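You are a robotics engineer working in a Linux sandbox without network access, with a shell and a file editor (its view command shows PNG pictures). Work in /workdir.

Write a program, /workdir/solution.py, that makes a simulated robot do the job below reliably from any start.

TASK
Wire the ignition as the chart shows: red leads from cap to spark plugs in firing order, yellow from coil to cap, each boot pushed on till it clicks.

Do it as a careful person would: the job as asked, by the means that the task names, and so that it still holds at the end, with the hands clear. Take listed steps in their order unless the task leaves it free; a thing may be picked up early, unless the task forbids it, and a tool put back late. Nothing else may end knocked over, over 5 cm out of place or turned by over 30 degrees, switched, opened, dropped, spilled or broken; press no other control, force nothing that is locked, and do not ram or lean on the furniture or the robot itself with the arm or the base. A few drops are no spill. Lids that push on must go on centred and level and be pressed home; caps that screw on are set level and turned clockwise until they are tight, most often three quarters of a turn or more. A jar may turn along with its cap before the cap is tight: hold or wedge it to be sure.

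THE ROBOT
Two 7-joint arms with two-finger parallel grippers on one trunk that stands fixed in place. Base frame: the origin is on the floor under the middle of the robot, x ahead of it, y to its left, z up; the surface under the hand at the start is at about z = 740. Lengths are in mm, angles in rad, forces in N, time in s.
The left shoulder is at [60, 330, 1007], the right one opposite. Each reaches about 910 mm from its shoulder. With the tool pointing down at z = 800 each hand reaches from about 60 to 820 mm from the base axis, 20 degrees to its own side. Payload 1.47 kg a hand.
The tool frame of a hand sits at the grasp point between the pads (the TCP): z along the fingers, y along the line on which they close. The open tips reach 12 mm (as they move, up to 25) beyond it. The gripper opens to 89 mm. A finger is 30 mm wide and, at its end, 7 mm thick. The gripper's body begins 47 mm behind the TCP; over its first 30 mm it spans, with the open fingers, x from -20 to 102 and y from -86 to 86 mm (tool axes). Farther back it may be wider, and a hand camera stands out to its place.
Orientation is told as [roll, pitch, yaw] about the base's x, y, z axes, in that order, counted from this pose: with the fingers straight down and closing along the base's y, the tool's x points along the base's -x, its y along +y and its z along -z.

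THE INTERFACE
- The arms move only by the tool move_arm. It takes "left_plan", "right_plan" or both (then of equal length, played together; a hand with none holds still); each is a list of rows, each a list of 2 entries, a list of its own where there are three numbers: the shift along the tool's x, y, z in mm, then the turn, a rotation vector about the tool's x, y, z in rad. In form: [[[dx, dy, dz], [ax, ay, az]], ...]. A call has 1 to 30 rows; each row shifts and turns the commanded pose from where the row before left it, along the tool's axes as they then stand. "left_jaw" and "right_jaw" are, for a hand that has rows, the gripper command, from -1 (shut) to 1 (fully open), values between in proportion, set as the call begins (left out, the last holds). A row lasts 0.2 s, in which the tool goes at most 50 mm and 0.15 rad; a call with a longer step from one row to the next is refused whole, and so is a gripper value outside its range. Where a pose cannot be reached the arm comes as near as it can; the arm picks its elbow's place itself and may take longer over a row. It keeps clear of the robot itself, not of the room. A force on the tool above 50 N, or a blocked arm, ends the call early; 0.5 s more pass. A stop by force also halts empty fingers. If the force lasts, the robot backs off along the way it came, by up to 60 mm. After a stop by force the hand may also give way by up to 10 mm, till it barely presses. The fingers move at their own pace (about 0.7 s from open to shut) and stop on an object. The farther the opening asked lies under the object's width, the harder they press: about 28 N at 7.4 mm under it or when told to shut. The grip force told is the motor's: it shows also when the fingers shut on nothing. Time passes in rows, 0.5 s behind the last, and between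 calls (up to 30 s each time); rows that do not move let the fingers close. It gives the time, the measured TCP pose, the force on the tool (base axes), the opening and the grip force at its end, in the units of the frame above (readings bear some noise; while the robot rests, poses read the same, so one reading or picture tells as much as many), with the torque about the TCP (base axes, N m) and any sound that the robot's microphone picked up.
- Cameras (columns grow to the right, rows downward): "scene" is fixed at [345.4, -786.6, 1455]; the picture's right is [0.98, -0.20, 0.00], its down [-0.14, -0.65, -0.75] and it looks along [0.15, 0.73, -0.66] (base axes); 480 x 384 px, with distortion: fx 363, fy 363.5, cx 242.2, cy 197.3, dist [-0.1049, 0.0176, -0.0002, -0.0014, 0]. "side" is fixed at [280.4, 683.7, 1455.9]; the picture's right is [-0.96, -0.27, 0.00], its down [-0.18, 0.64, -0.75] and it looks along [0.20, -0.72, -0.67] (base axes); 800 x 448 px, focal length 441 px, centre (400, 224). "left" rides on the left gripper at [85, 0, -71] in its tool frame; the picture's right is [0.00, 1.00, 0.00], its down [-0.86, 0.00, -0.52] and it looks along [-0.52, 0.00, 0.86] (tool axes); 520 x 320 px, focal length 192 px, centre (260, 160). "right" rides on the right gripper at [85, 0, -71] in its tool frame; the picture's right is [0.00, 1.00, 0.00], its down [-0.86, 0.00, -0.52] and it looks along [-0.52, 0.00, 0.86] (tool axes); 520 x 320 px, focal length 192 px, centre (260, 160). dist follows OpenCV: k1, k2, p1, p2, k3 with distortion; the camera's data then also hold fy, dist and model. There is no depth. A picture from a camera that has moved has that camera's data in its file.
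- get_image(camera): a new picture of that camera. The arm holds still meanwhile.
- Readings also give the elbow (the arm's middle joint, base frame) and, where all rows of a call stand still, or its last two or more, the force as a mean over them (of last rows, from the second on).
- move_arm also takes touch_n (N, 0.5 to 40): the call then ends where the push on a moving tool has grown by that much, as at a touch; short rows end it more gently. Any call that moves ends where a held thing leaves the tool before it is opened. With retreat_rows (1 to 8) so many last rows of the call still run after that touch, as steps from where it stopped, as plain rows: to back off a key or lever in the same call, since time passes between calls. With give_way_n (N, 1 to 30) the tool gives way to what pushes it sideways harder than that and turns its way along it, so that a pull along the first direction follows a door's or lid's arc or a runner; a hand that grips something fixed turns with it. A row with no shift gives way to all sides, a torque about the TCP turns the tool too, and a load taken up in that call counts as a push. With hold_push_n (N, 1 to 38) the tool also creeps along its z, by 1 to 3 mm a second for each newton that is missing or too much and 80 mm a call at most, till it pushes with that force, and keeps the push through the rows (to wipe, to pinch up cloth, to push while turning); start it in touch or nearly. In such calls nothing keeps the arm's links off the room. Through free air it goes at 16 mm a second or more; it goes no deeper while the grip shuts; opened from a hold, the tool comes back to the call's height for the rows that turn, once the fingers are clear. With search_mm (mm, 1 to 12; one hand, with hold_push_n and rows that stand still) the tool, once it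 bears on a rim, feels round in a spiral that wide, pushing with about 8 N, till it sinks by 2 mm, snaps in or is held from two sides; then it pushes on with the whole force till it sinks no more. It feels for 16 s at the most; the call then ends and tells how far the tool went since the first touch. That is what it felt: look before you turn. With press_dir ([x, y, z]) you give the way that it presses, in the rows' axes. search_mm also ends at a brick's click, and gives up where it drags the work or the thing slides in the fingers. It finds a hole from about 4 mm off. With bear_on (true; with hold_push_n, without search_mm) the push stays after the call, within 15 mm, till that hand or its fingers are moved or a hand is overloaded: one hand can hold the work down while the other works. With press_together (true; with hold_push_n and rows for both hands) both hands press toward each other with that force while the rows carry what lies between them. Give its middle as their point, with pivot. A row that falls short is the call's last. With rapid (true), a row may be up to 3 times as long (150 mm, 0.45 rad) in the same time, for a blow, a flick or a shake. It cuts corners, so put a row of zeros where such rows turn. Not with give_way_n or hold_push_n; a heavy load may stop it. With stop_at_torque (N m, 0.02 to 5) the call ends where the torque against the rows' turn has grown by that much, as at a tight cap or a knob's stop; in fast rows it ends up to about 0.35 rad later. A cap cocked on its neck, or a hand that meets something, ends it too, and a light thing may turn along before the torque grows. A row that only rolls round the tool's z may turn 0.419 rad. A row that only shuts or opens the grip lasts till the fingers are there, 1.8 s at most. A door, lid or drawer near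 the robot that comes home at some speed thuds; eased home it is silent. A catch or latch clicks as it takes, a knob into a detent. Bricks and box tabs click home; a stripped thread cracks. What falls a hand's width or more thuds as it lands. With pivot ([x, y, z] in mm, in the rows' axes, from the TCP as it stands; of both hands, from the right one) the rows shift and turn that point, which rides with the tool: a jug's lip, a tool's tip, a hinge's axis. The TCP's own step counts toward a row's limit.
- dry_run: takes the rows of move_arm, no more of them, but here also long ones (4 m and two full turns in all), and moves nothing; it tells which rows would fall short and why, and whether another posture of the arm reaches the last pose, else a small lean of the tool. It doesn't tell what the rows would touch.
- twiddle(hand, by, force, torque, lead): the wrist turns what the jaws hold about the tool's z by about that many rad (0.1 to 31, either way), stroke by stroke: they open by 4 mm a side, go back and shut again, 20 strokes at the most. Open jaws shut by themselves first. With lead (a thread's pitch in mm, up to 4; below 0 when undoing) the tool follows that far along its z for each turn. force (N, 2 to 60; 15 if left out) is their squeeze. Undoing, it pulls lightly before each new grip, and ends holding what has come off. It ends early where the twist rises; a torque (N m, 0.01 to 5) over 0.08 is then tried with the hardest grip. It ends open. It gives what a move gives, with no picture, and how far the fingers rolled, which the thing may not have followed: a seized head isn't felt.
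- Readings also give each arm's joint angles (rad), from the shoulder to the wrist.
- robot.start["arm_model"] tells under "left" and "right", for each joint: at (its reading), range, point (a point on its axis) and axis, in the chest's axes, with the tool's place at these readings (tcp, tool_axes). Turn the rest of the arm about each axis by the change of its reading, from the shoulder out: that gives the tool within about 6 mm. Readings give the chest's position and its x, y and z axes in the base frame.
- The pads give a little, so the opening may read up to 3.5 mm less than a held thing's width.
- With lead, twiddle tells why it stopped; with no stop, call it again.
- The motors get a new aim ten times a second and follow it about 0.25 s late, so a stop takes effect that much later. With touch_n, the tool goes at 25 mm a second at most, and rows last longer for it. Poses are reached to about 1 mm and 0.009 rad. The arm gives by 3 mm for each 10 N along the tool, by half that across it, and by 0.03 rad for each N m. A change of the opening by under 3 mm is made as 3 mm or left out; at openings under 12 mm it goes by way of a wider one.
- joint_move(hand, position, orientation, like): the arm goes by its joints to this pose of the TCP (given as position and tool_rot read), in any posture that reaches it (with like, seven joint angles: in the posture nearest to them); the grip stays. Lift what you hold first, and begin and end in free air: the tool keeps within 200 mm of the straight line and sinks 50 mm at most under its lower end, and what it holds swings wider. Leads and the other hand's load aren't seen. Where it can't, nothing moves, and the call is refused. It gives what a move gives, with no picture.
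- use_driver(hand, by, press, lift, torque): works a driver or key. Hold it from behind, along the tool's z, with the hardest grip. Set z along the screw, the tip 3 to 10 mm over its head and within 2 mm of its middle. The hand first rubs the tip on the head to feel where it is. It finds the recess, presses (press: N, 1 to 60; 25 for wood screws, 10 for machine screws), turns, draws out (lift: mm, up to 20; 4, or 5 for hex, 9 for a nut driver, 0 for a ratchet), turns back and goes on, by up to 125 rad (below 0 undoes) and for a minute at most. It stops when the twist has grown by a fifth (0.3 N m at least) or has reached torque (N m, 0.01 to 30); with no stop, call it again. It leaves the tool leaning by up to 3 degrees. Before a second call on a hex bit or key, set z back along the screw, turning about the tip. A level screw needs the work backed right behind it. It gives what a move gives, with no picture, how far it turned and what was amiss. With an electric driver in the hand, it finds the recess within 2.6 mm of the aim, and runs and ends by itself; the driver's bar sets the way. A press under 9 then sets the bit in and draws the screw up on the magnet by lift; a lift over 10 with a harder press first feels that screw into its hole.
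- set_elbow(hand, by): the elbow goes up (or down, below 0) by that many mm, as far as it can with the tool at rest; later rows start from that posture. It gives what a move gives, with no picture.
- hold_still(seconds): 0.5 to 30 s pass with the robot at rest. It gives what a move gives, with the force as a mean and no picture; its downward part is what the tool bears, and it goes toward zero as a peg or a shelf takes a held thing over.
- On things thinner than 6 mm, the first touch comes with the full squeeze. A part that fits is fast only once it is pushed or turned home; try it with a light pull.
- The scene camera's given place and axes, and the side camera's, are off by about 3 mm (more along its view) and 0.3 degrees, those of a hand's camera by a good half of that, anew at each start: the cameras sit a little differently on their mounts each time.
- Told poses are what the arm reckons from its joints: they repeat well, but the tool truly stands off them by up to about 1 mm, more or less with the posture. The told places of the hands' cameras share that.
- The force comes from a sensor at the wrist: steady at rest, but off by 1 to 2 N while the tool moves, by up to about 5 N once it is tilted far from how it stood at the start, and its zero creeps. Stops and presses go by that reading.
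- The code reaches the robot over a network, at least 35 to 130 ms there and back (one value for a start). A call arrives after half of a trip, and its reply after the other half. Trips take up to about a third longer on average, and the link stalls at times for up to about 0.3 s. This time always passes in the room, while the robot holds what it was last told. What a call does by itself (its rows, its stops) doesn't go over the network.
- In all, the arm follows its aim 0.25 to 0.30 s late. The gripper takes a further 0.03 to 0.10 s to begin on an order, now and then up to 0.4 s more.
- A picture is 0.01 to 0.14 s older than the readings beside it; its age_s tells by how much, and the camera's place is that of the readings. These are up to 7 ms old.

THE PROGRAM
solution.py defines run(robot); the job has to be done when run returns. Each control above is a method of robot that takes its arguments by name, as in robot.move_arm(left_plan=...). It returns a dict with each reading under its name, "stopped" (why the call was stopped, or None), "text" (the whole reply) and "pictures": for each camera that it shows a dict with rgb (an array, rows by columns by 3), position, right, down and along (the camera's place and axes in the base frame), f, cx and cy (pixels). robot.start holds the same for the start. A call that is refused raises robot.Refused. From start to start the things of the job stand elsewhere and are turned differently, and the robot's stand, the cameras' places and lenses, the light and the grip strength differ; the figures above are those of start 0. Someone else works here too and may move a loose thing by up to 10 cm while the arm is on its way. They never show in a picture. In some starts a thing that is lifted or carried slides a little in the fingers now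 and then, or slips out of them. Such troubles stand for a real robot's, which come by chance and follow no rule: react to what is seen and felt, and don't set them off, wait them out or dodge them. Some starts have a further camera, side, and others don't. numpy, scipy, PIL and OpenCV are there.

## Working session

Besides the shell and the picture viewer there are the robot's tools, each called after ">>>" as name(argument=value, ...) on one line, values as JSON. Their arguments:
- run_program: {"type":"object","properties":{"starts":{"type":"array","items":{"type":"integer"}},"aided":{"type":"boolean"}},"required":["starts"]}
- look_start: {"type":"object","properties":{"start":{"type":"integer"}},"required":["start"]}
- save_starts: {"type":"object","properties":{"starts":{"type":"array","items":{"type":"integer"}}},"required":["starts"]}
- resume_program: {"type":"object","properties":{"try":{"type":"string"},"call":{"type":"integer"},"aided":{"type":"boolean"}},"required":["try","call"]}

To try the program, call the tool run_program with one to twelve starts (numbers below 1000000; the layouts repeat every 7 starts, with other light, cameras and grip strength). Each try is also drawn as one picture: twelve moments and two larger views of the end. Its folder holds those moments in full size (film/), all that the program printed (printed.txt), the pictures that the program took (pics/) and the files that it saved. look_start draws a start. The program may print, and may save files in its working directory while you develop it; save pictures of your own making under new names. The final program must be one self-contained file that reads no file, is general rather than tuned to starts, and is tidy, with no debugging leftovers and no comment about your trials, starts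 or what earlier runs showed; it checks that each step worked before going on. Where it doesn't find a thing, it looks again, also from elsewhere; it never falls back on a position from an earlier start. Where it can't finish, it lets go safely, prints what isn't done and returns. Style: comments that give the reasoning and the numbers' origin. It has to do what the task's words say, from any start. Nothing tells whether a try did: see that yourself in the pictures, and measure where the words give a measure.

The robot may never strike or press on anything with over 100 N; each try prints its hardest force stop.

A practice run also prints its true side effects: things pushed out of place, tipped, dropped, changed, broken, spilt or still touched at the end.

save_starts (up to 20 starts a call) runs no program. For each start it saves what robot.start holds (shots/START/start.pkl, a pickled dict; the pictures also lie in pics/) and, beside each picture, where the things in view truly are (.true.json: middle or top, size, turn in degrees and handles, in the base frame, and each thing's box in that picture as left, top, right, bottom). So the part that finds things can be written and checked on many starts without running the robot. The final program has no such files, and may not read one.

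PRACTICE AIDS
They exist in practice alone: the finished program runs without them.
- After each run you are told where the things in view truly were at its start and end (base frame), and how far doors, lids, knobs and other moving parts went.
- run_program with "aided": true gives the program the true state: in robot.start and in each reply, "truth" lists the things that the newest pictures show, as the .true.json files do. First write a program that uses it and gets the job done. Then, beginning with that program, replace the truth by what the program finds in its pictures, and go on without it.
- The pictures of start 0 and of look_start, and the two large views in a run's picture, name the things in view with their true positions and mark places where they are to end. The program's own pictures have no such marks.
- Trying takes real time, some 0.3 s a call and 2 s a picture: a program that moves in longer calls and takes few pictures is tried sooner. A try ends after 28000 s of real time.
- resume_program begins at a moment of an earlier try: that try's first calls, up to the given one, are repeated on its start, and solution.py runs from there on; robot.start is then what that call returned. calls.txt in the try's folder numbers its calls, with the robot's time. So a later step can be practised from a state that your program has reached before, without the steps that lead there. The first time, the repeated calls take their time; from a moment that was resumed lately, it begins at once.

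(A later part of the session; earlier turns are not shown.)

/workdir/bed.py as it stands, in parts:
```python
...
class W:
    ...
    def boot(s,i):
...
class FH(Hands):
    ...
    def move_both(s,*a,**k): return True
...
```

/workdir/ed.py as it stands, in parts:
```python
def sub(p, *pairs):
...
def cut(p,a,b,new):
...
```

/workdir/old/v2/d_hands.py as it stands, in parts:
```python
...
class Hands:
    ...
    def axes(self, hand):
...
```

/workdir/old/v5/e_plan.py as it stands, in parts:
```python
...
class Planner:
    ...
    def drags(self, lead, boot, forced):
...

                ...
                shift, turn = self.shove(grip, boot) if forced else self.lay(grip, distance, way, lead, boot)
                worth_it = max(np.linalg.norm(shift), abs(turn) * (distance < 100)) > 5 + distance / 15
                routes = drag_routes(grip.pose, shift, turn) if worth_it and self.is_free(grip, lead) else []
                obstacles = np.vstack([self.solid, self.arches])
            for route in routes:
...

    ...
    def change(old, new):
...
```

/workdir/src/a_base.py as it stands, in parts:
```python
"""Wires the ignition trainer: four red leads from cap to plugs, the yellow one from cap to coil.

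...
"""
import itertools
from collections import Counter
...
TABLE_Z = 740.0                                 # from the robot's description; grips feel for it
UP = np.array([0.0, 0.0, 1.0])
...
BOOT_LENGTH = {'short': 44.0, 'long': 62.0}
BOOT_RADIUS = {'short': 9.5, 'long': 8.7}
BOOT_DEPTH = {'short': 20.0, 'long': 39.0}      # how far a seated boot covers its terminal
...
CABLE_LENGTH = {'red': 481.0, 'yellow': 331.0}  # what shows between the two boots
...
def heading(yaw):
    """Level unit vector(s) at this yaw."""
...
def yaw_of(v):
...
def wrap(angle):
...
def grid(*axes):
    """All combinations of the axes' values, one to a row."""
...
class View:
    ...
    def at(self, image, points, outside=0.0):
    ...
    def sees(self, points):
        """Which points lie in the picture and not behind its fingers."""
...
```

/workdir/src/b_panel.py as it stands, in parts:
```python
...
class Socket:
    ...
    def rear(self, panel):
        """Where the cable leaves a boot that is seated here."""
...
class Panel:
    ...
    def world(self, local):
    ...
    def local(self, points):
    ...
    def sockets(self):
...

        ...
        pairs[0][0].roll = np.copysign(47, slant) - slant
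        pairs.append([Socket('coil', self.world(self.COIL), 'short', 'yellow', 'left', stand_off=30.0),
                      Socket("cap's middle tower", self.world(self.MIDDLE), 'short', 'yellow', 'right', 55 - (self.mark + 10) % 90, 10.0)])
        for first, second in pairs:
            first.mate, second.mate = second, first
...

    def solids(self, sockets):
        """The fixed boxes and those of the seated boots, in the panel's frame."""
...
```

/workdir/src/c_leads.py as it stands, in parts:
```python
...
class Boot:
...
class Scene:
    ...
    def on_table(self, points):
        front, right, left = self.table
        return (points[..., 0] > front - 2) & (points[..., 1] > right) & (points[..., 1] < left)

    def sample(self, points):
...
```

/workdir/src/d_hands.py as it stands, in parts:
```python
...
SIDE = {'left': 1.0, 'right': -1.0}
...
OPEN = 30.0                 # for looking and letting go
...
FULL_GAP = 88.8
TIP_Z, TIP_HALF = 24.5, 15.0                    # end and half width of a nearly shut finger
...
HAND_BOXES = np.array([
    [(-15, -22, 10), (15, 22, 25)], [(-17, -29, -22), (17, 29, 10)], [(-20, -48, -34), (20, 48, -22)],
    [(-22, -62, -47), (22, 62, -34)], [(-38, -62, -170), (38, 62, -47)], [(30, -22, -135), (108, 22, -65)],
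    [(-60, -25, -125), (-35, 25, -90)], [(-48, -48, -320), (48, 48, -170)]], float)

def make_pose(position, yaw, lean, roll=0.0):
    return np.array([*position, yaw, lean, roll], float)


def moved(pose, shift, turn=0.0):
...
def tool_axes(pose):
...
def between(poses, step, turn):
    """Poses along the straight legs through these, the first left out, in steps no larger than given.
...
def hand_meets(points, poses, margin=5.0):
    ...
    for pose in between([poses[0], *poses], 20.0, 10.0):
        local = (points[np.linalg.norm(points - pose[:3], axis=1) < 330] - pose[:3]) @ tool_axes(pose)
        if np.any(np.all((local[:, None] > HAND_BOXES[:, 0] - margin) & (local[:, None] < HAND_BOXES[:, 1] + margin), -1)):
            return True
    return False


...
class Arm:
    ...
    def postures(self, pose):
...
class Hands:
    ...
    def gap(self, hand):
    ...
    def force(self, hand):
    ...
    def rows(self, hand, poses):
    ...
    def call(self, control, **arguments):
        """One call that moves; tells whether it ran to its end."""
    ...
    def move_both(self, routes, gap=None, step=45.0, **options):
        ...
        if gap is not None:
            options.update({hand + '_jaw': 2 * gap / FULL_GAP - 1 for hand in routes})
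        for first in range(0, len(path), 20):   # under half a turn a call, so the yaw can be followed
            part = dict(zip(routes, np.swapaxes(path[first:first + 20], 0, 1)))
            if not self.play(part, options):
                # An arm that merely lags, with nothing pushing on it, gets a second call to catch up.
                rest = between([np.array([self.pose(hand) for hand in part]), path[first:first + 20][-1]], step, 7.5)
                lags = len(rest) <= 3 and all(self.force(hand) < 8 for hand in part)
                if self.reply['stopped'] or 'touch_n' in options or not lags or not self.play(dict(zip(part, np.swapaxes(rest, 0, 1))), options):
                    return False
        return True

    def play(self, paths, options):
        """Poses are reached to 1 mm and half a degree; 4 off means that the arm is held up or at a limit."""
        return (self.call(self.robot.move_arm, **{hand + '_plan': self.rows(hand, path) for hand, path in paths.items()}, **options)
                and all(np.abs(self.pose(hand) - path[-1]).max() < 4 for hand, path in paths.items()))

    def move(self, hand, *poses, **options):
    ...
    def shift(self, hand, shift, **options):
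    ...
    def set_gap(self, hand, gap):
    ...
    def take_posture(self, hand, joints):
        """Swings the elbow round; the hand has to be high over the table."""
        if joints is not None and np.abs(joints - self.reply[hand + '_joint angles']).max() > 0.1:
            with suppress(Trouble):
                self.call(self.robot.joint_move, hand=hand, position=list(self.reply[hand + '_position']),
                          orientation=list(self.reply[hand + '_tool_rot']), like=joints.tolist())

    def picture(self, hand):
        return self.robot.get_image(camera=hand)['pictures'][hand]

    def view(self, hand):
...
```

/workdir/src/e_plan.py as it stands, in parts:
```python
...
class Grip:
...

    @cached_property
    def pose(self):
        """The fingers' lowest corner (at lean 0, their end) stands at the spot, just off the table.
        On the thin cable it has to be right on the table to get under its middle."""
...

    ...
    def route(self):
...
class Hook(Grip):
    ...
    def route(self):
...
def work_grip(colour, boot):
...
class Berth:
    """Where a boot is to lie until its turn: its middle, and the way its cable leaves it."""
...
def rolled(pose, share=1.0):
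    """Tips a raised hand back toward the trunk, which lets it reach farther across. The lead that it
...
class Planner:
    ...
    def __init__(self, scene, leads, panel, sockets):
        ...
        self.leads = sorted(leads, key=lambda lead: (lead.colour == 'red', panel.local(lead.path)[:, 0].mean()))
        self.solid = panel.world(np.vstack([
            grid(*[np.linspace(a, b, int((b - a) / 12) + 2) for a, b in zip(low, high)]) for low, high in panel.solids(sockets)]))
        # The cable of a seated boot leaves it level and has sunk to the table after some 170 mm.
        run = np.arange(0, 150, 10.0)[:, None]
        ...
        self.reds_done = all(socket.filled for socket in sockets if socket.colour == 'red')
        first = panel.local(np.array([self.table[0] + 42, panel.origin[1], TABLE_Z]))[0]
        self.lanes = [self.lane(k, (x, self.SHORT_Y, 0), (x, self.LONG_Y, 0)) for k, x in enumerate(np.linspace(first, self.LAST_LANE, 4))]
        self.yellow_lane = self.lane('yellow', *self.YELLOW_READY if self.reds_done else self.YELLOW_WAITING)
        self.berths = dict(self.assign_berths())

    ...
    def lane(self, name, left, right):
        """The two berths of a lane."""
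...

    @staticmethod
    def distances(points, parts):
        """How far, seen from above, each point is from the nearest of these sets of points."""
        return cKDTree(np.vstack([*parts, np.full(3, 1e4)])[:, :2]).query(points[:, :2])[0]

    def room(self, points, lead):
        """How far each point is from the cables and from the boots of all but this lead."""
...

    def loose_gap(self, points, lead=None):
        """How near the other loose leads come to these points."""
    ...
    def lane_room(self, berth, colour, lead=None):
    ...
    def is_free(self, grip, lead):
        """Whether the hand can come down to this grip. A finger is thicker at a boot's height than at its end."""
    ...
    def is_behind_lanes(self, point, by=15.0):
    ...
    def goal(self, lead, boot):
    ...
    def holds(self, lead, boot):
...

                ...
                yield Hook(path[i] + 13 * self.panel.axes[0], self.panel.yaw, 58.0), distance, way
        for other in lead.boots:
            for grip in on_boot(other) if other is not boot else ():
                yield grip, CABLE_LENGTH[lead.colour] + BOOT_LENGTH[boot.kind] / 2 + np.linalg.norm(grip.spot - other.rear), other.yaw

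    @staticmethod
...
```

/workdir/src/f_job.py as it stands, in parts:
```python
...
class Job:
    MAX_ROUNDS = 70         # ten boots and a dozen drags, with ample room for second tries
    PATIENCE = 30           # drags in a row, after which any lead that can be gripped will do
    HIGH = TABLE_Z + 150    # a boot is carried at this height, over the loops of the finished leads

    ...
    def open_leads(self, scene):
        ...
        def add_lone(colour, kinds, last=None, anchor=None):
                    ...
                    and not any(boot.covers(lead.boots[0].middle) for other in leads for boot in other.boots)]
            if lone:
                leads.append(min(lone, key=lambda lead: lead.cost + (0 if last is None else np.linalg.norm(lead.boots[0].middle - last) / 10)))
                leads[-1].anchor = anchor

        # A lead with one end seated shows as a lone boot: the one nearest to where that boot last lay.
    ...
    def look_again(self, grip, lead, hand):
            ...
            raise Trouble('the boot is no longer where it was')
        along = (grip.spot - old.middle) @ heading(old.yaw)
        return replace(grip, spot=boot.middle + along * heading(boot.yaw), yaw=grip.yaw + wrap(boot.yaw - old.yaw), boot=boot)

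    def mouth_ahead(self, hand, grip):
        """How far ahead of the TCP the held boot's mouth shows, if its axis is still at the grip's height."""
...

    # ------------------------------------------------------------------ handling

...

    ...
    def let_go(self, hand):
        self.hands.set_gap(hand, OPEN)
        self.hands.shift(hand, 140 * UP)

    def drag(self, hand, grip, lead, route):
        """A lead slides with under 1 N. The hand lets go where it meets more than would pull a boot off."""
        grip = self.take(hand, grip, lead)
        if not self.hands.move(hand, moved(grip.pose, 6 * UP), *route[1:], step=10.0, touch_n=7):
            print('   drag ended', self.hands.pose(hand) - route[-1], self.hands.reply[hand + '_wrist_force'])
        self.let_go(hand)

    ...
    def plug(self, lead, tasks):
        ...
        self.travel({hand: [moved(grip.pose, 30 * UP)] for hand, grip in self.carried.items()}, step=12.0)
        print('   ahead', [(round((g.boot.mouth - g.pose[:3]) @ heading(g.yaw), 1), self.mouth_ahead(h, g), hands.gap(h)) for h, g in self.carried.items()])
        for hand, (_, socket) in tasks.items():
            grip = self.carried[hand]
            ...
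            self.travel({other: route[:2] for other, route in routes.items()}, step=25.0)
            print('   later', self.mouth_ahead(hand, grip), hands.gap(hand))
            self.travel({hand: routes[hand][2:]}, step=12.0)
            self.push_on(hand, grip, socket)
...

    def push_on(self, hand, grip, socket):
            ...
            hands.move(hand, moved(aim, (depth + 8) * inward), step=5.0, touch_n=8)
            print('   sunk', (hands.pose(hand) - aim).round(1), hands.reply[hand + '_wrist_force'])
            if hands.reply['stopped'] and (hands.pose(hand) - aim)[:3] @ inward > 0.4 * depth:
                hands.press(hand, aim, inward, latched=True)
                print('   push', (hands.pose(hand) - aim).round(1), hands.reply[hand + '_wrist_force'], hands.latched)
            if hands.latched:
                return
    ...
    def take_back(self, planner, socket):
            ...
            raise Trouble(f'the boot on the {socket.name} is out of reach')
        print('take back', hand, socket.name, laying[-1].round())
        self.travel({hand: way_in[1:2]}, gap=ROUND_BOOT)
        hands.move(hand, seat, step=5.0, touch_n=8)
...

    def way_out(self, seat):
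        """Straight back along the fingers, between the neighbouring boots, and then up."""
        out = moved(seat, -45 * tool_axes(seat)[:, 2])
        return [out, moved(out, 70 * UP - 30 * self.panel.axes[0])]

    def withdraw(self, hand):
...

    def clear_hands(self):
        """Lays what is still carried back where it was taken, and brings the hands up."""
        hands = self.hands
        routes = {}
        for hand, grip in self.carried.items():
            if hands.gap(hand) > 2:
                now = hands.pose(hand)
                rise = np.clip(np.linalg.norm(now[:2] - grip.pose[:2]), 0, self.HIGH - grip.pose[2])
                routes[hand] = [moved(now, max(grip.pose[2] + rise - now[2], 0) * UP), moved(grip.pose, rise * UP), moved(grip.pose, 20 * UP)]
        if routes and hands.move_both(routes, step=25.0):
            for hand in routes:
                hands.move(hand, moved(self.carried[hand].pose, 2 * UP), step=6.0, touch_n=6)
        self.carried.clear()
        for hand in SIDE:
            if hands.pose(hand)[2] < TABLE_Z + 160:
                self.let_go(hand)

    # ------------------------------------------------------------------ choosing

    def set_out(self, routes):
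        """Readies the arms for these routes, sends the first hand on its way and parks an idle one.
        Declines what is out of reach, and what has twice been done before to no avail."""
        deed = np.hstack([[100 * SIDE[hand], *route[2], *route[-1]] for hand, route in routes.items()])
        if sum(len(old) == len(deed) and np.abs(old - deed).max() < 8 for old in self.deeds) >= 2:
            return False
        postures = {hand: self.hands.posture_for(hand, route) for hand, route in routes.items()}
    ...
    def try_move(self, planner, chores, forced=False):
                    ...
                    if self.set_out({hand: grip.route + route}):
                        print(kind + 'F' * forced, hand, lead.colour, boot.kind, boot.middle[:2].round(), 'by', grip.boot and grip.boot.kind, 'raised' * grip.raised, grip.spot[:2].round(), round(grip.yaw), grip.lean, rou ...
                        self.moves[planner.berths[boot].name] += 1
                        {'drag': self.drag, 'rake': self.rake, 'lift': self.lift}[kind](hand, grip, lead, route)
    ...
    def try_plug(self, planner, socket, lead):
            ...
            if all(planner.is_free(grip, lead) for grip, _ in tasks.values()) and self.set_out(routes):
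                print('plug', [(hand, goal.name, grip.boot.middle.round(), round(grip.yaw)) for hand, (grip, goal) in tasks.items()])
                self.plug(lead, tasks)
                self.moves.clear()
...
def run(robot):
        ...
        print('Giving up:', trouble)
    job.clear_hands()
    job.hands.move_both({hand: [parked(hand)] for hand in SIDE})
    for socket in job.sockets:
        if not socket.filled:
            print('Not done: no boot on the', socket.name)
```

View /workdir/v/a.png

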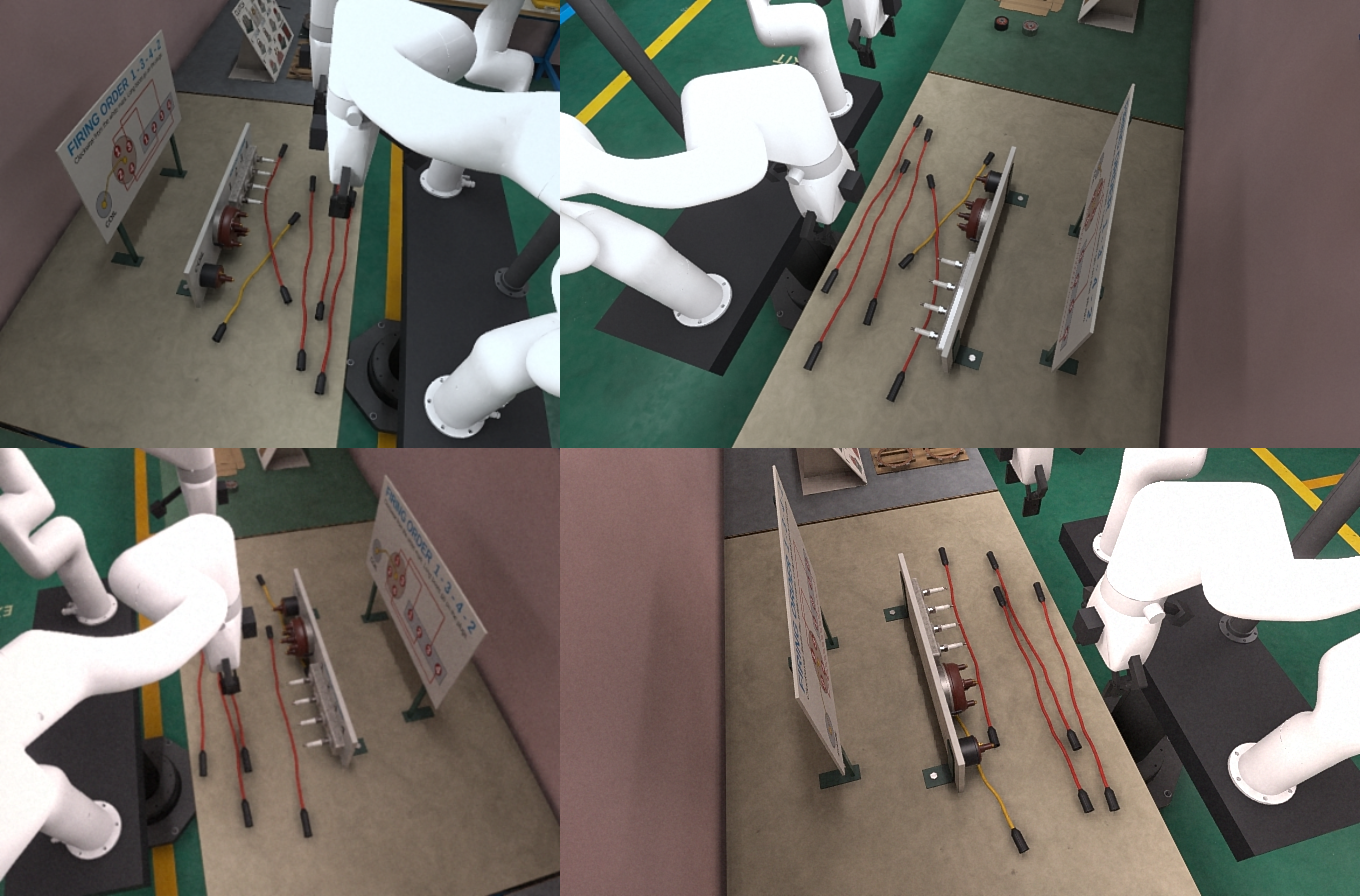

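```bash
cd /workdir && python3 - <<'E'
from ed import *
cut('f_job.py',"    def mouth_ahead(self, hand, grip):","    # ------------------------------------------------------------------ handling","")
sub('f_job.py',
("""        self.hands.set_gap(hand, OPEN)
        self.hands.shift(hand, 140 * UP)
""","""        self.hands.set_gap(hand, OPEN)
        out = self.way_out(self.hands.pose(hand))[0]
        self.hands.move(hand, out, moved(out, 95 * UP))
"""),
("""        if not self.hands.move(hand, moved(grip.pose, 6 * UP), *route[1:], step=10.0, touch_n=7):
            print('   drag ended', self.hands.pose(hand) - route[-1], self.hands.reply[hand + '_wrist_force'])
""","""        self.hands.move(hand, moved(grip.pose, 6 * UP), *route[1:], step=10.0, touch_n=7)
"""),
("""        print('   ahead', [(round((g.boot.mouth - g.pose[:3]) @ heading(g.yaw), 1), self.mouth_ahead(h, g), hands.gap(h)) for h, g in self.carried.items()])
""",""),
("""            print('   later', self.mouth_ahead(hand, grip), hands.gap(hand))
""",""),
("""            print('   sunk', (hands.pose(hand) - aim).round(1), hands.reply[hand + '_wrist_force'])
""",""),
("""                print('   push', (hands.pose(hand) - aim).round(1), hands.reply[hand + '_wrist_force'], hands.latched)
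""",""),
("""        print('take back', hand, socket.name, laying[-1].round())
""",""),
("""                        print(kind + 'F' * forced, hand, lead.colour, boot.kind, boot.middle[:2].round(), 'by', grip.boot and grip.boot.kind, 'raised' * grip.raised, grip.spot[:2].round(), round(grip.yaw), grip.lean, route[-1][:4].round())
""",""),
("""                print('plug', [(hand, goal.name, grip.boot.middle.round(), round(grip.yaw)) for hand, (grip, goal) in tasks.items()])
""",""),
("""    def way_out(self, seat):
        \"\"\"Straight back along the fingers, between the neighbouring boots, and then up.\"\"\"
        out = moved(seat, -45 * tool_axes(seat)[:, 2])
        return [out, moved(out, 70 * UP - 30 * self.panel.axes[0])]
""","""    @staticmethod
    def way_out(seat):
        \"\"\"Straight back along the fingers, between the neighbouring boots, and then up.\"\"\"
        out = moved(seat, -45 * tool_axes(seat)[:, 2])
        return [out, moved(out, 70 * UP - 30 * heading(seat[3]))]
"""),
("""    job.clear_hands()
    job.hands.move_both({hand: [parked(hand)] for hand in SIDE})
    for socket in job.sockets:
""","""    with suppress(Trouble):
        job.clear_hands()
        job.hands.move_both({hand: [parked(hand)] for hand in SIDE})
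    if not job.sockets:
        print('Not done: no lead is fitted')
    for socket in job.sockets:
"""))
cut('f_job.py',"    def clear_hands(self):","    # ------------------------------------------------------------------ choosing",'''    def clear_hands(self):
        """Brings the hands up. What is still held is laid back where it was taken, after an empty hand
        has made room for that."""
        hands, routes = self.hands, {}
        held = {hand: grip.pose for hand, grip in self.carried.items() if hands.gap(hand) > 2}
        self.carried.clear()
        for hand in SIDE:
            now = hands.pose(hand)
            if hand in held:
                home = held[hand]
                rise = min(np.linalg.norm(now[:2] - home[:2]), self.HIGH - home[2])
                lifted = moved(now, max(home[2] + rise - now[2], 0) * UP)
                routes[hand] = [lifted, moved(home, rise * UP), moved(home, 20 * UP)]
                continue
            if now[2] < self.HIGH + 10:
                self.let_go(hand)
            if held:
                hands.move(hand, parked(hand))
        if routes and hands.move_both(routes, step=25.0):
            for hand, home in held.items():
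                hands.move(hand, moved(home, 2 * UP), step=6.0, touch_n=6)
        for hand in held:
            self.let_go(hand)

''')
E
cat ed.py; grep -n "mouth_ahead\|print" src/[a-y]_*.py; awk 'length>120{n[FILENAME]++} END{for(f in n) print f,n[f]}' src/[a-y]_*.py
```

```text
def sub(p, *pairs):
    p='/workdir/src/'+p if '/' not in p else p
    s=open(p).read()
    for a,b in pairs:
        assert s.count(a)==1,(p,a,s.count(a))
        s=s.replace(a,b)
    open(p,'w').write(s)
def cut(p,a,b,new):
    p='/workdir/src/'+p if '/' not in p else p
    s=open(p).read();i=s.index(a);j=s.index(b,i) if b else len(s)
    open(p,'w').write(s[:i]+new+s[j:])
src/e_plan.py:40:    def footprint(self):
src/e_plan.py:200:        cables, boots = self.room(grip.footprint, lead)
src/f_job.py:64:                print('A boot has come off the', socket.name)
src/f_job.py:372:                print('Trying again:', trouble)
src/f_job.py:385:        print('Giving up:', trouble)
src/f_job.py:390:        print('Not done: no lead is fitted')
src/f_job.py:393:            print('Not done: no boot on the', socket.name)
src/e_plan.py 16
src/b_panel.py 2
src/c_leads.py 5
src/f_job.py 9
src/d_hands.py 10
```

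```bash
cd /workdir && awk 'length>120{print FILENAME":"FNR":"$0}' src/[a-y]_*.py | sed 's#src/##'
```

```text
b_panel.py:75:                      Socket("cap's middle tower", self.world(self.MIDDLE), 'short', 'yellow', 'right', 55 - (self.mark + 10) % 90, 10.0)])
b_panel.py:106:        return float(np.mean(view.at(view.white, self.world(flanks + out)) - view.at(view.white, self.world(flanks - out))))
c_leads.py:49:        plain |= view.sees(points) & (green > 0.6) & (abs(red - green) < 0.15 * green) & (abs(blue - green) < 0.15 * green)
c_leads.py:103:        shown = [view.at(view.maps, stub)[:, int(socket.colour == 'yellow')].mean() for view in self.views if view.sees(stub).all()]
c_leads.py:141:        stub = middle - heading(yaw + np.array([-5.0, 0, 5]))[:, None] * (BOOT_LENGTH[kind] / 2 + np.array([[6], [10], [14]]))
c_leads.py:155:            responses.append(cv2.filter2D(dark, -1, (core / core.sum() - 0.6 * flanks / flanks.sum()).astype(np.float32)))
c_leads.py:237:                known = any(len(lead.boots) == 2 and all(min(np.linalg.norm(boot.middle - old.middle) for old in lead.boots) < 20
d_hands.py:50:        if np.any(np.all((local[:, None] > HAND_BOXES[:, 0] - margin) & (local[:, None] < HAND_BOXES[:, 1] + margin), -1)):
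d_hands.py:88:        return np.clip(joints + change[..., 0], *self.limits), np.linalg.norm(error[:, :3, 0], axis=1) * 1000, points[:, 3]
d_hands.py:103:            least = np.min([least, *(joints - self.limits[0]).T, *(self.limits[1] - joints).T, joints[:, 3] - 0.6, 0.1 + abs(joints[:, 5]) / 3,
d_hands.py:104:                            (np.hypot(*elbow.T[:2]) - 200) / 200, (elbow[:, 2] - TABLE_Z - 180) / 200, (20 - miss) / 20], axis=0)
d_hands.py:134:        return [[((b[:3] - a[:3]) @ tool_axes(a)).tolist(), Rotation.from_matrix(tool_axes(a).T @ tool_axes(b)).as_rotvec().tolist()]
d_hands.py:163:                if self.reply['stopped'] or 'touch_n' in options or not lags or not self.play(dict(zip(part, np.swapaxes(rest, 0, 1))), options):
d_hands.py:169:        return (self.call(self.robot.move_arm, **{hand + '_plan': self.rows(hand, path) for hand, path in paths.items()}, **options)
d_hands.py:195:        return self.call(self.robot.move_arm, **{hand + '_plan': self.rows(hand, between([self.pose(hand), goal], 8.0, 3.0))})
d_hands.py:198:        self.call(self.robot.move_arm, **{hand + '_plan': [[[0, 0, 0], [0, 0, 0]]], hand + '_jaw': 2 * gap / FULL_GAP - 1})
d_hands.py:206:        best = np.argmax(np.where(margins > 0.08, margins - 0.12 * np.abs(postures - postures[0]).max(1).clip(0, 1.2), -1))
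e_plan.py:43:        back, front = (14 * np.tan(a), min(2 * TIP_HALF * np.cos(a), 14 / np.tan(a))) if self.lean else (TIP_HALF, TIP_HALF)
e_plan.py:67:        return [moved(self.pose, height * UP - back * heading(self.yaw)) for back, height in ((80, 120), (80, 12), (0, 12), (0, 0))]
e_plan.py:135:            grid(*[np.linspace(a, b, int((b - a) / 12) + 2) for a, b in zip(low, high)]) for low, high in panel.solids(sockets)]))
e_plan.py:138:        self.arches = np.vstack([np.zeros((0, 3))] + [socket.rear(panel) - run * panel.axes[0] - (run / 170) ** 2 * (socket.tip[2] - TABLE_Z) * UP
e_plan.py:141:        spots = grid(np.arange(self.table[0] + 12, scene.far, 4.0), np.arange(self.table[1], self.table[2], 4.0), [TABLE_Z + 5])
e_plan.py:148:        self.lanes = [self.lane(k, (x, self.SHORT_Y, 0), (x, self.LONG_Y, 0)) for k, x in enumerate(np.linspace(first, self.LAST_LANE, 4))]
e_plan.py:157:        return Berth((name, 'left'), left, float(yaw_of(right - left))), Berth((name, 'right'), right, float(yaw_of(left - right)))
e_plan.py:187:        return self.distances(points, [other.path for other in self.leads if other is not lead and other.anchor is None]).min()
e_plan.py:196:        return max((self.lanes[k][socket.boot == 'long'] for k in (2, 3, 1, 0)), key=lambda berth: min(self.lane_room(berth, 'red'), 25))
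e_plan.py:223:        return lead.anchor is None and (len(lead.boots) < 2 or self.loose_gap(lead.path, lead) < 5 or np.any(misses > [400, 55])
e_plan.py:237:                    found.append(((tries[berth.name] // (1 if well else 4), across <= 11, rank, across <= 25, -inward), lead, boot))
e_plan.py:264:            for raised, along, turn in itertools.product((False, True), (4.0, BOOT_LENGTH[held.kind] / 2 - 4), (0, 180)):
e_plan.py:277:            if self.is_behind_lanes(boot.middle) and self.is_behind_lanes(path[i]) and abs(heading(way) @ self.panel.axes[1]) > 0.7:
e_plan.py:282:                yield grip, CABLE_LENGTH[lead.colour] + BOOT_LENGTH[boot.kind] / 2 + np.linalg.norm(grip.spot - other.rear), other.yaw
e_plan.py:296:                if max(np.linalg.norm(shift), abs(turn) * (distance < 100)) > 5 + distance / 15 and self.is_free(grip, lead):
e_plan.py:348:            yield [self.hanging(moved(end, (tail - 180) * along)), rolled(moved(end, (tail - 130) * along + (tail - 70) * UP)),
f_job.py:80:                leads.append(min(lone, key=lambda lead: lead.cost + (0 if last is None else np.linalg.norm(lead.boots[0].middle - last) / 10)))
f_job.py:99:            lines = (grip.spot + steps[:, :1] * heading(grip.yaw + 90))[:, None] + heading(grip.yaw + steps[:, 1:]) * np.arange(-16, 17, 4)[:, None]
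f_job.py:110:        return replace(grip, spot=boot.middle + along * heading(boot.yaw), yaw=grip.yaw + wrap(boot.yaw - old.yaw), boot=boot)
f_job.py:207:            self.free_end[socket.mate] = max((boot.middle for boot in lead.boots), key=lambda end: np.linalg.norm(end - grip.boot.middle))
f_job.py:231:        grip = work_grip(socket.colour, Boot(socket.boot, berth.place + BOOT_RADIUS[socket.boot] * UP, wrap(berth.way + 180), 1.0, {}))
f_job.py:236:        for laying, hand in itertools.product(planner.layings(grip, 12.0, berth.way, berth, socket.colour), (socket.hand, other_hand(socket.hand))):
f_job.py:306:            self.hands.take_posture(hand, postures[hand] if hand in routes else self.hands.posture_for(hand, [parked(hand)]))
f_job.py:325:            left, right = (work_grip(lead.colour, boot) for boot in sorted(lead.boots, key=lambda boot: -boot.middle[1]))
f_job.py:334:                routes[hand] = route + self.carry_route(route[-1], grip, goal) + [self.at_socket(grip, goal, BOOT_DEPTH[goal.boot] + 10)]
```

```bash
cd /workdir && python3 - <<'E'
from ed import *
cut('a_base.py','"""Wires the ignition','import itertools','''"""Wires the ignition trainer: four red leads from cap to plugs, then the yellow one from coil to cap.

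The chart reads "Firing order 1-3-4-2. Clockwise from the white mark. Long boots go on the plugs."
The hand cameras find the trainer and trace the leads on the table. Leads that lie crossed or under
the terminals are first laid out side by side. Then one boot at a time is gripped from above and
behind and pushed on until it clicks. Each deed is followed by a fresh look at the whole table, so
a lead that has slipped or was moved is simply found again.

Lengths are in mm, forces in N and angles in degrees, in the base frame.
"""
''')
sub('b_panel.py',
("""        pairs.append([Socket('coil', self.world(self.COIL), 'short', 'yellow', 'left', stand_off=30.0),
                      Socket("cap's middle tower", self.world(self.MIDDLE), 'short', 'yellow', 'right', 55 - (self.mark + 10) % 90, 10.0)])
""","""        passage = 55 - (self.mark + 10) % 90    # halfway between two towers, and rather on the right
        pairs.append([Socket('coil', self.world(self.COIL), 'short', 'yellow', 'left', stand_off=30.0),
                      Socket("cap's middle tower", self.world(self.MIDDLE), 'short', 'yellow', 'right', passage, 10.0)])
"""),
("""        return float(np.mean(view.at(view.white, self.world(flanks + out)) - view.at(view.white, self.world(flanks - out))))
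""","""        outside, inside = view.at(view.white, self.world([flanks + out, flanks - out]))
        return float(np.mean(outside - inside))
"""))
sub('c_leads.py',
("""        plain |= view.sees(points) & (green > 0.6) & (abs(red - green) < 0.15 * green) & (abs(blue - green) < 0.15 * green)
""","""        tint = np.maximum(abs(red - green), abs(blue - green))
        plain |= view.sees(points) & (green > 0.6) & (tint < 0.15 * green)
"""),
("""        shown = [view.at(view.maps, stub)[:, int(socket.colour == 'yellow')].mean() for view in self.views if view.sees(stub).all()]
""","""        channel = int(socket.colour == 'yellow')
        shown = [view.at(view.maps, stub)[:, channel].mean() for view in self.views if view.sees(stub).all()]
"""),
("""        stub = middle - heading(yaw + np.array([-5.0, 0, 5]))[:, None] * (BOOT_LENGTH[kind] / 2 + np.array([[6], [10], [14]]))
""","""        behind = BOOT_LENGTH[kind] / 2 + np.array([[6], [10], [14]])
        stub = middle - heading(yaw + np.array([-5.0, 0, 5]))[:, None] * behind
"""),
("""            responses.append(cv2.filter2D(dark, -1, (core / core.sum() - 0.6 * flanks / flanks.sum()).astype(np.float32)))
""","""            bar = core / core.sum() - 0.6 * flanks / flanks.sum()
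            responses.append(cv2.filter2D(dark, -1, bar.astype(np.float32)))
"""),
("""                known = any(len(lead.boots) == 2 and all(min(np.linalg.norm(boot.middle - old.middle) for old in lead.boots) < 20
                                                         for boot in (a, b)) for lead in former)
""","""                known = any(len(lead.boots) == 2 and lead.ends_near(a) and lead.ends_near(b) for lead in former)
"""),
("""    @cached_property
    def rubber(self):
""","""    def ends_near(self, boot):
        return any(np.linalg.norm(boot.middle - own.middle) < 20 for own in self.boots)

    @cached_property
    def rubber(self):
"""))
sub('d_hands.py',
("""        local = (points[np.linalg.norm(points - pose[:3], axis=1) < 330] - pose[:3]) @ tool_axes(pose)
        if np.any(np.all((local[:, None] > HAND_BOXES[:, 0] - margin) & (local[:, None] < HAND_BOXES[:, 1] + margin), -1)):
""","""        local = (points[np.linalg.norm(points - pose[:3], axis=1) < 330, None] - pose[:3]) @ tool_axes(pose)
        if np.any(np.all((local > HAND_BOXES[:, 0] - margin) & (local < HAND_BOXES[:, 1] + margin), -1)):
"""),
("""        return np.clip(joints + change[..., 0], *self.limits), np.linalg.norm(error[:, :3, 0], axis=1) * 1000, points[:, 3]
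""","""        return np.clip(joints + change[..., 0], *self.limits), np.linalg.norm(pose[:3] - tcp, axis=1), points[:, 3]
"""),
("""            least = np.min([least, *(joints - self.limits[0]).T, *(self.limits[1] - joints).T, joints[:, 3] - 0.6, 0.1 + abs(joints[:, 5]) / 3,
                            (np.hypot(*elbow.T[:2]) - 200) / 200, (elbow[:, 2] - TABLE_Z - 180) / 200, (20 - miss) / 20], axis=0)
""","""            to_limits = np.minimum(joints - self.limits[0], self.limits[1] - joints).min(1)
            elbow_room = np.minimum(np.hypot(*elbow.T[:2]) - 200, elbow[:, 2] - TABLE_Z - 180) / 200
            least = np.min([least, to_limits, joints[:, 3] - 0.6, elbow_room, 0.1 + abs(joints[:, 5]) / 3,
                            (20 - miss) / 20], axis=0)
"""),
("""        return [[((b[:3] - a[:3]) @ tool_axes(a)).tolist(), Rotation.from_matrix(tool_axes(a).T @ tool_axes(b)).as_rotvec().tolist()]
                for a, b in zip(poses, poses[1:])]
""","""        return [[((b[:3] - a[:3]) @ tool_axes(a)).tolist(),
                 Rotation.from_matrix(tool_axes(a).T @ tool_axes(b)).as_rotvec().tolist()]
                for a, b in zip(poses, poses[1:])]
"""),
("""            options.update({hand + '_jaw': 2 * gap / FULL_GAP - 1 for hand in routes})
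""","""            options.update({hand + '_jaw': jaw_for(gap) for hand in routes})
"""),
("""            part = dict(zip(routes, np.swapaxes(path[first:first + 20], 0, 1)))
            if not self.play(part, options):
                # An arm that merely lags, with nothing pushing on it, gets a second call to catch up.
                rest = between([np.array([self.pose(hand) for hand in part]), path[first:first + 20][-1]], step, 7.5)
                lags = len(rest) <= 3 and all(self.force(hand) < 8 for hand in part)
                if self.reply['stopped'] or 'touch_n' in options or not lags or not self.play(dict(zip(part, np.swapaxes(rest, 0, 1))), options):
                    return False
        return True

    def play(self, paths, options):
        \"\"\"Poses are reached to 1 mm and half a degree; 4 off means that the arm is held up or at a limit.\"\"\"
        return (self.call(self.robot.move_arm, **{hand + '_plan': self.rows(hand, path) for hand, path in paths.items()}, **options)
                and all(np.abs(self.pose(hand) - path[-1]).max() < 4 for hand, path in paths.items()))
""","""            part = path[first:first + 20]
            if self.play(routes, part, options):
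                continue
            if self.reply['stopped'] or 'touch_n' in options:
                return False
            # An arm that merely lags, with nothing pushing on it, gets a second call to catch up.
            rest = between([np.array([self.pose(hand) for hand in routes]), part[-1]], step, 7.5)
            if len(rest) > 3 or max(map(self.force, routes)) >= 8 or not self.play(routes, rest, options):
                return False
        return True

    def play(self, hands, path, options):
        \"\"\"Poses are reached to 1 mm and half a degree; 4 off means that the arm is held up or at a limit.\"\"\"
        plans = {hand + '_plan': self.rows(hand, poses) for hand, poses in zip(hands, np.swapaxes(path, 0, 1))}
        return (self.call(self.robot.move_arm, **plans, **options)
                and np.abs([self.pose(hand) for hand in hands] - path[-1]).max() < 4)
"""),
("""        return self.call(self.robot.move_arm, **{hand + '_plan': self.rows(hand, between([self.pose(hand), goal], 8.0, 3.0))})
""","""        rows = self.rows(hand, between([self.pose(hand), goal], 8.0, 3.0))
        return self.call(self.robot.move_arm, **{hand + '_plan': rows})
"""),
("""hand + '_jaw': 2 * gap / FULL_GAP - 1})

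    def posture_for""","""hand + '_jaw': jaw_for(gap)})

    def posture_for"""),
("""        best = np.argmax(np.where(margins > 0.08, margins - 0.12 * np.abs(postures - postures[0]).max(1).clip(0, 1.2), -1))
""","""        change = np.abs(postures - postures[0]).max(1).clip(0, 1.2)
        best = np.argmax(np.where(margins > 0.08, margins - 0.12 * change, -1))
"""),
("""def make_pose(position""","""def jaw_for(gap):
    return 2 * gap / FULL_GAP - 1


def make_pose(position"""))
sub('e_plan.py',
("""        back, front = (14 * np.tan(a), min(2 * TIP_HALF * np.cos(a), 14 / np.tan(a))) if self.lean else (TIP_HALF, TIP_HALF)
""","""        back = front = TIP_HALF
        if self.lean:
            back, front = 14 * np.tan(a), min(2 * TIP_HALF * np.cos(a), 14 / np.tan(a))
"""),
("""        return [moved(self.pose, height * UP - back * heading(self.yaw)) for back, height in ((80, 120), (80, 12), (0, 12), (0, 0))]
""","""        return [moved(self.pose, height * UP - back * heading(self.yaw))
                for back, height in ((80, 120), (80, 12), (0, 12), (0, 0))]
"""),
("""        self.solid = panel.world(np.vstack([
            grid(*[np.linspace(a, b, int((b - a) / 12) + 2) for a, b in zip(low, high)]) for low, high in panel.solids(sockets)]))
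""","""        self.solid = panel.world(np.vstack([grid(*[np.linspace(a, b, int((b - a) / 12) + 2) for a, b in box.T])
                                            for box in panel.solids(sockets)]))
"""),
("""        self.arches = np.vstack([np.zeros((0, 3))] + [socket.rear(panel) - run * panel.axes[0] - (run / 170) ** 2 * (socket.tip[2] - TABLE_Z) * UP
                                                      for socket in sockets if socket.filled])
""","""        self.arches = np.reshape([s.rear(panel) - run * panel.axes[0] - (run / 170) ** 2 * (s.tip[2] - TABLE_Z) * UP
                                  for s in sockets if s.filled], (-1, 3))
"""),
("""        spots = grid(np.arange(self.table[0] + 12, scene.far, 4.0), np.arange(self.table[1], self.table[2], 4.0), [TABLE_Z + 5])
""","""        front, right, left = self.table
        spots = grid(np.arange(front + 12, scene.far, 4.0), np.arange(right, left, 4.0), [TABLE_Z + 5])
"""),
("""        first = panel.local(np.array([self.table[0] + 42, panel.origin[1], TABLE_Z]))[0]
        self.lanes = [self.lane(k, (x, self.SHORT_Y, 0), (x, self.LONG_Y, 0)) for k, x in enumerate(np.linspace(first, self.LAST_LANE, 4))]
""","""        first = panel.local(np.array([front + 42, panel.origin[1], TABLE_Z]))[0]
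        self.lanes = [self.lane(k, (x, self.SHORT_Y, 0), (x, self.LONG_Y, 0))
                      for k, x in enumerate(np.linspace(first, self.LAST_LANE, 4))]
"""),
("""        return Berth((name, 'left'), left, float(yaw_of(right - left))), Berth((name, 'right'), right, float(yaw_of(left - right)))
""","""        return (Berth((name, 'left'), left, float(yaw_of(right - left))),
                Berth((name, 'right'), right, float(yaw_of(left - right))))
"""),
("""        return self.distances(points, [other.path for other in self.leads if other is not lead and other.anchor is None]).min()
""","""        paths = [other.path for other in self.leads if other is not lead and other.anchor is None]
        return self.distances(points, paths).min()
"""),
("""        return max((self.lanes[k][socket.boot == 'long'] for k in (2, 3, 1, 0)), key=lambda berth: min(self.lane_room(berth, 'red'), 25))
""","""        berths = [self.lanes[k][socket.boot == 'long'] for k in (2, 3, 1, 0)]
        return max(berths, key=lambda berth: min(self.lane_room(berth, 'red'), 25))
"""),
("""        return lead.anchor is None and (len(lead.boots) < 2 or self.loose_gap(lead.path, lead) < 5 or np.any(misses > [400, 55])
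                                        or any(self.is_behind_lanes(boot.middle, 30) for boot in lead.boots))
""","""        return lead.anchor is None and (
            len(lead.boots) < 2 or self.loose_gap(lead.path, lead) < 5 or np.any(misses > [400, 55])
            or any(self.is_behind_lanes(boot.middle, 30) for boot in lead.boots))
"""),
("""                    found.append(((tries[berth.name] // (1 if well else 4), across <= 11, rank, across <= 25, -inward), lead, boot))
""","""                    order = tries[berth.name] // (1 if well else 4), across <= 11, rank, across <= 25, -inward
                    found.append((order, lead, boot))
"""),
("""            for raised, along, turn in itertools.product((False, True), (4.0, BOOT_LENGTH[held.kind] / 2 - 4), (0, 180)):
""","""            places = 4.0, BOOT_LENGTH[held.kind] / 2 - 4        # at its middle, or by its mouth
            for raised, along, turn in itertools.product((False, True), places, (0, 180)):
"""),
("""            if self.is_behind_lanes(boot.middle) and self.is_behind_lanes(path[i]) and abs(heading(way) @ self.panel.axes[1]) > 0.7:
""","""            along_panel = abs(heading(way) @ self.panel.axes[1]) > 0.7
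            if along_panel and self.is_behind_lanes(boot.middle) and self.is_behind_lanes(path[i]):
"""),
("""        for other in lead.boots:
            for grip in on_boot(other) if other is not boot else ():
                yield grip, CABLE_LENGTH[lead.colour] + BOOT_LENGTH[boot.kind] / 2 + np.linalg.norm(grip.spot - other.rear), other.yaw
""","""        to_other = CABLE_LENGTH[lead.colour] + BOOT_LENGTH[boot.kind] / 2
        for other in lead.boots:
            for grip in on_boot(other) if other is not boot else ():
                yield grip, to_other + np.linalg.norm(grip.spot - other.rear), other.yaw
"""),
("""                if max(np.linalg.norm(shift), abs(turn) * (distance < 100)) > 5 + distance / 15 and self.is_free(grip, lead):
""","""                worth_it = max(np.linalg.norm(shift), abs(turn) * (distance < 100)) > 5 + distance / 15
                if worth_it and self.is_free(grip, lead):
"""),
("""            yield [self.hanging(moved(end, (tail - 180) * along)), rolled(moved(end, (tail - 130) * along + (tail - 70) * UP)),
                   rolled(moved(end, tail * (0.42 * along + 0.58 * UP)), 0.5), moved(end, 28 * UP), moved(end, 2 * UP)]
""","""            yield [self.hanging(moved(end, (tail - 180) * along)),
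                   rolled(moved(end, (tail - 130) * along + (tail - 70) * UP)),
                   rolled(moved(end, tail * (0.42 * along + 0.58 * UP)), 0.5),
                   moved(end, 28 * UP), moved(end, 2 * UP)]
"""))
sub('f_job.py',
("""    MAX_ROUNDS = 70         # ten boots and a dozen drags, with ample room for second tries
    PATIENCE = 30           # drags in a row, after which any lead that can be gripped will do
""","""    MAX_ROUNDS = 70         # ten boots and a dozen moves of leads, with ample room for second tries
    PATIENCE = 30           # moves in a row, after which any lead that can be gripped will do
"""),
("""            if lone:
                leads.append(min(lone, key=lambda lead: lead.cost + (0 if last is None else np.linalg.norm(lead.boots[0].middle - last) / 10)))
                leads[-1].anchor = anchor
""","""            strayed = [0 if last is None else np.linalg.norm(lead.boots[0].middle - last) for lead in lone]
            if lone:
                leads.append(lone[np.argmin([lead.cost + way / 10 for lead, way in zip(lone, strayed)])])
                leads[-1].anchor = anchor
"""),
("""            lines = (grip.spot + steps[:, :1] * heading(grip.yaw + 90))[:, None] + heading(grip.yaw + steps[:, 1:]) * np.arange(-16, 17, 4)[:, None]
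""","""            middles = grip.spot + steps[:, :1] * heading(grip.yaw + 90)
            lines = middles[:, None] + heading(grip.yaw + steps[:, 1:]) * np.arange(-16, 17, 4)[:, None]
"""),
("""        along = (grip.spot - old.middle) @ heading(old.yaw)
        return replace(grip, spot=boot.middle + along * heading(boot.yaw), yaw=grip.yaw + wrap(boot.yaw - old.yaw), boot=boot)
""","""        spot = boot.middle + ((grip.spot - old.middle) @ heading(old.yaw)) * heading(boot.yaw)
        return replace(grip, spot=spot, yaw=grip.yaw + wrap(boot.yaw - old.yaw), boot=boot)
"""),
("""            self.free_end[socket.mate] = max((boot.middle for boot in lead.boots), key=lambda end: np.linalg.norm(end - grip.boot.middle))
""","""            ends = [boot.middle for boot in lead.boots]
            self.free_end[socket.mate] = max(ends, key=lambda end: np.linalg.norm(end - grip.boot.middle))
"""),
("""        grip = work_grip(socket.colour, Boot(socket.boot, berth.place + BOOT_RADIUS[socket.boot] * UP, wrap(berth.way + 180), 1.0, {}))
""","""        laid = Boot(socket.boot, berth.place + BOOT_RADIUS[socket.boot] * UP, wrap(berth.way + 180), 1.0, {})
        grip = work_grip(socket.colour, laid)
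"""),
("""        for laying, hand in itertools.product(planner.layings(grip, 12.0, berth.way, berth, socket.colour), (socket.hand, other_hand(socket.hand))):
""","""        layings = planner.layings(grip, (laid.middle - grip.spot) @ heading(laid.yaw), berth.way, berth, socket.colour)
        for laying, hand in itertools.product(layings, (socket.hand, other_hand(socket.hand))):
"""),
("""        for hand in SIDE:
            self.hands.take_posture(hand, postures[hand] if hand in routes else self.hands.posture_for(hand, [parked(hand)]))
""","""        for hand in SIDE:
            joints = postures[hand] if hand in routes else self.hands.posture_for(hand, [parked(hand)])
            self.hands.take_posture(hand, joints)
"""),
("""            left, right = (work_grip(lead.colour, boot) for boot in sorted(lead.boots, key=lambda boot: -boot.middle[1]))
""","""            right, left = (work_grip(lead.colour, boot) for boot in sorted(lead.boots, key=lambda boot: boot.middle[1]))
"""),
("""                routes[hand] = route + self.carry_route(route[-1], grip, goal) + [self.at_socket(grip, goal, BOOT_DEPTH[goal.boot] + 10)]
""","""                deepest = self.at_socket(grip, goal, BOOT_DEPTH[goal.boot] + 10)
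                routes[hand] = route + self.carry_route(route[-1], grip, goal) + [deepest]
"""))
E
awk 'length>120{print FILENAME":"FNR":"length":"$0}' src/[a-y]_*.py | sed 's#src/##'; grep -n "def shift" -A3 src/d_hands.py; grep -n "shift(" src/f_job.py
```

```text
185:    def shift(self, hand, shift, **options):
186-        return self.move(hand, moved(self.pose(hand), shift), **options)
187-
188-    def press(self, hand, line, way, latched):
47:                hands.side_shift[hand] = camera_side_shift(pictures)
49:                hands.shift(hand, 110 * UP)
170:        hands.shift(hand, (down - over)[:3] - 2 * self.panel.axes[0], step=4.0, touch_n=5)
```

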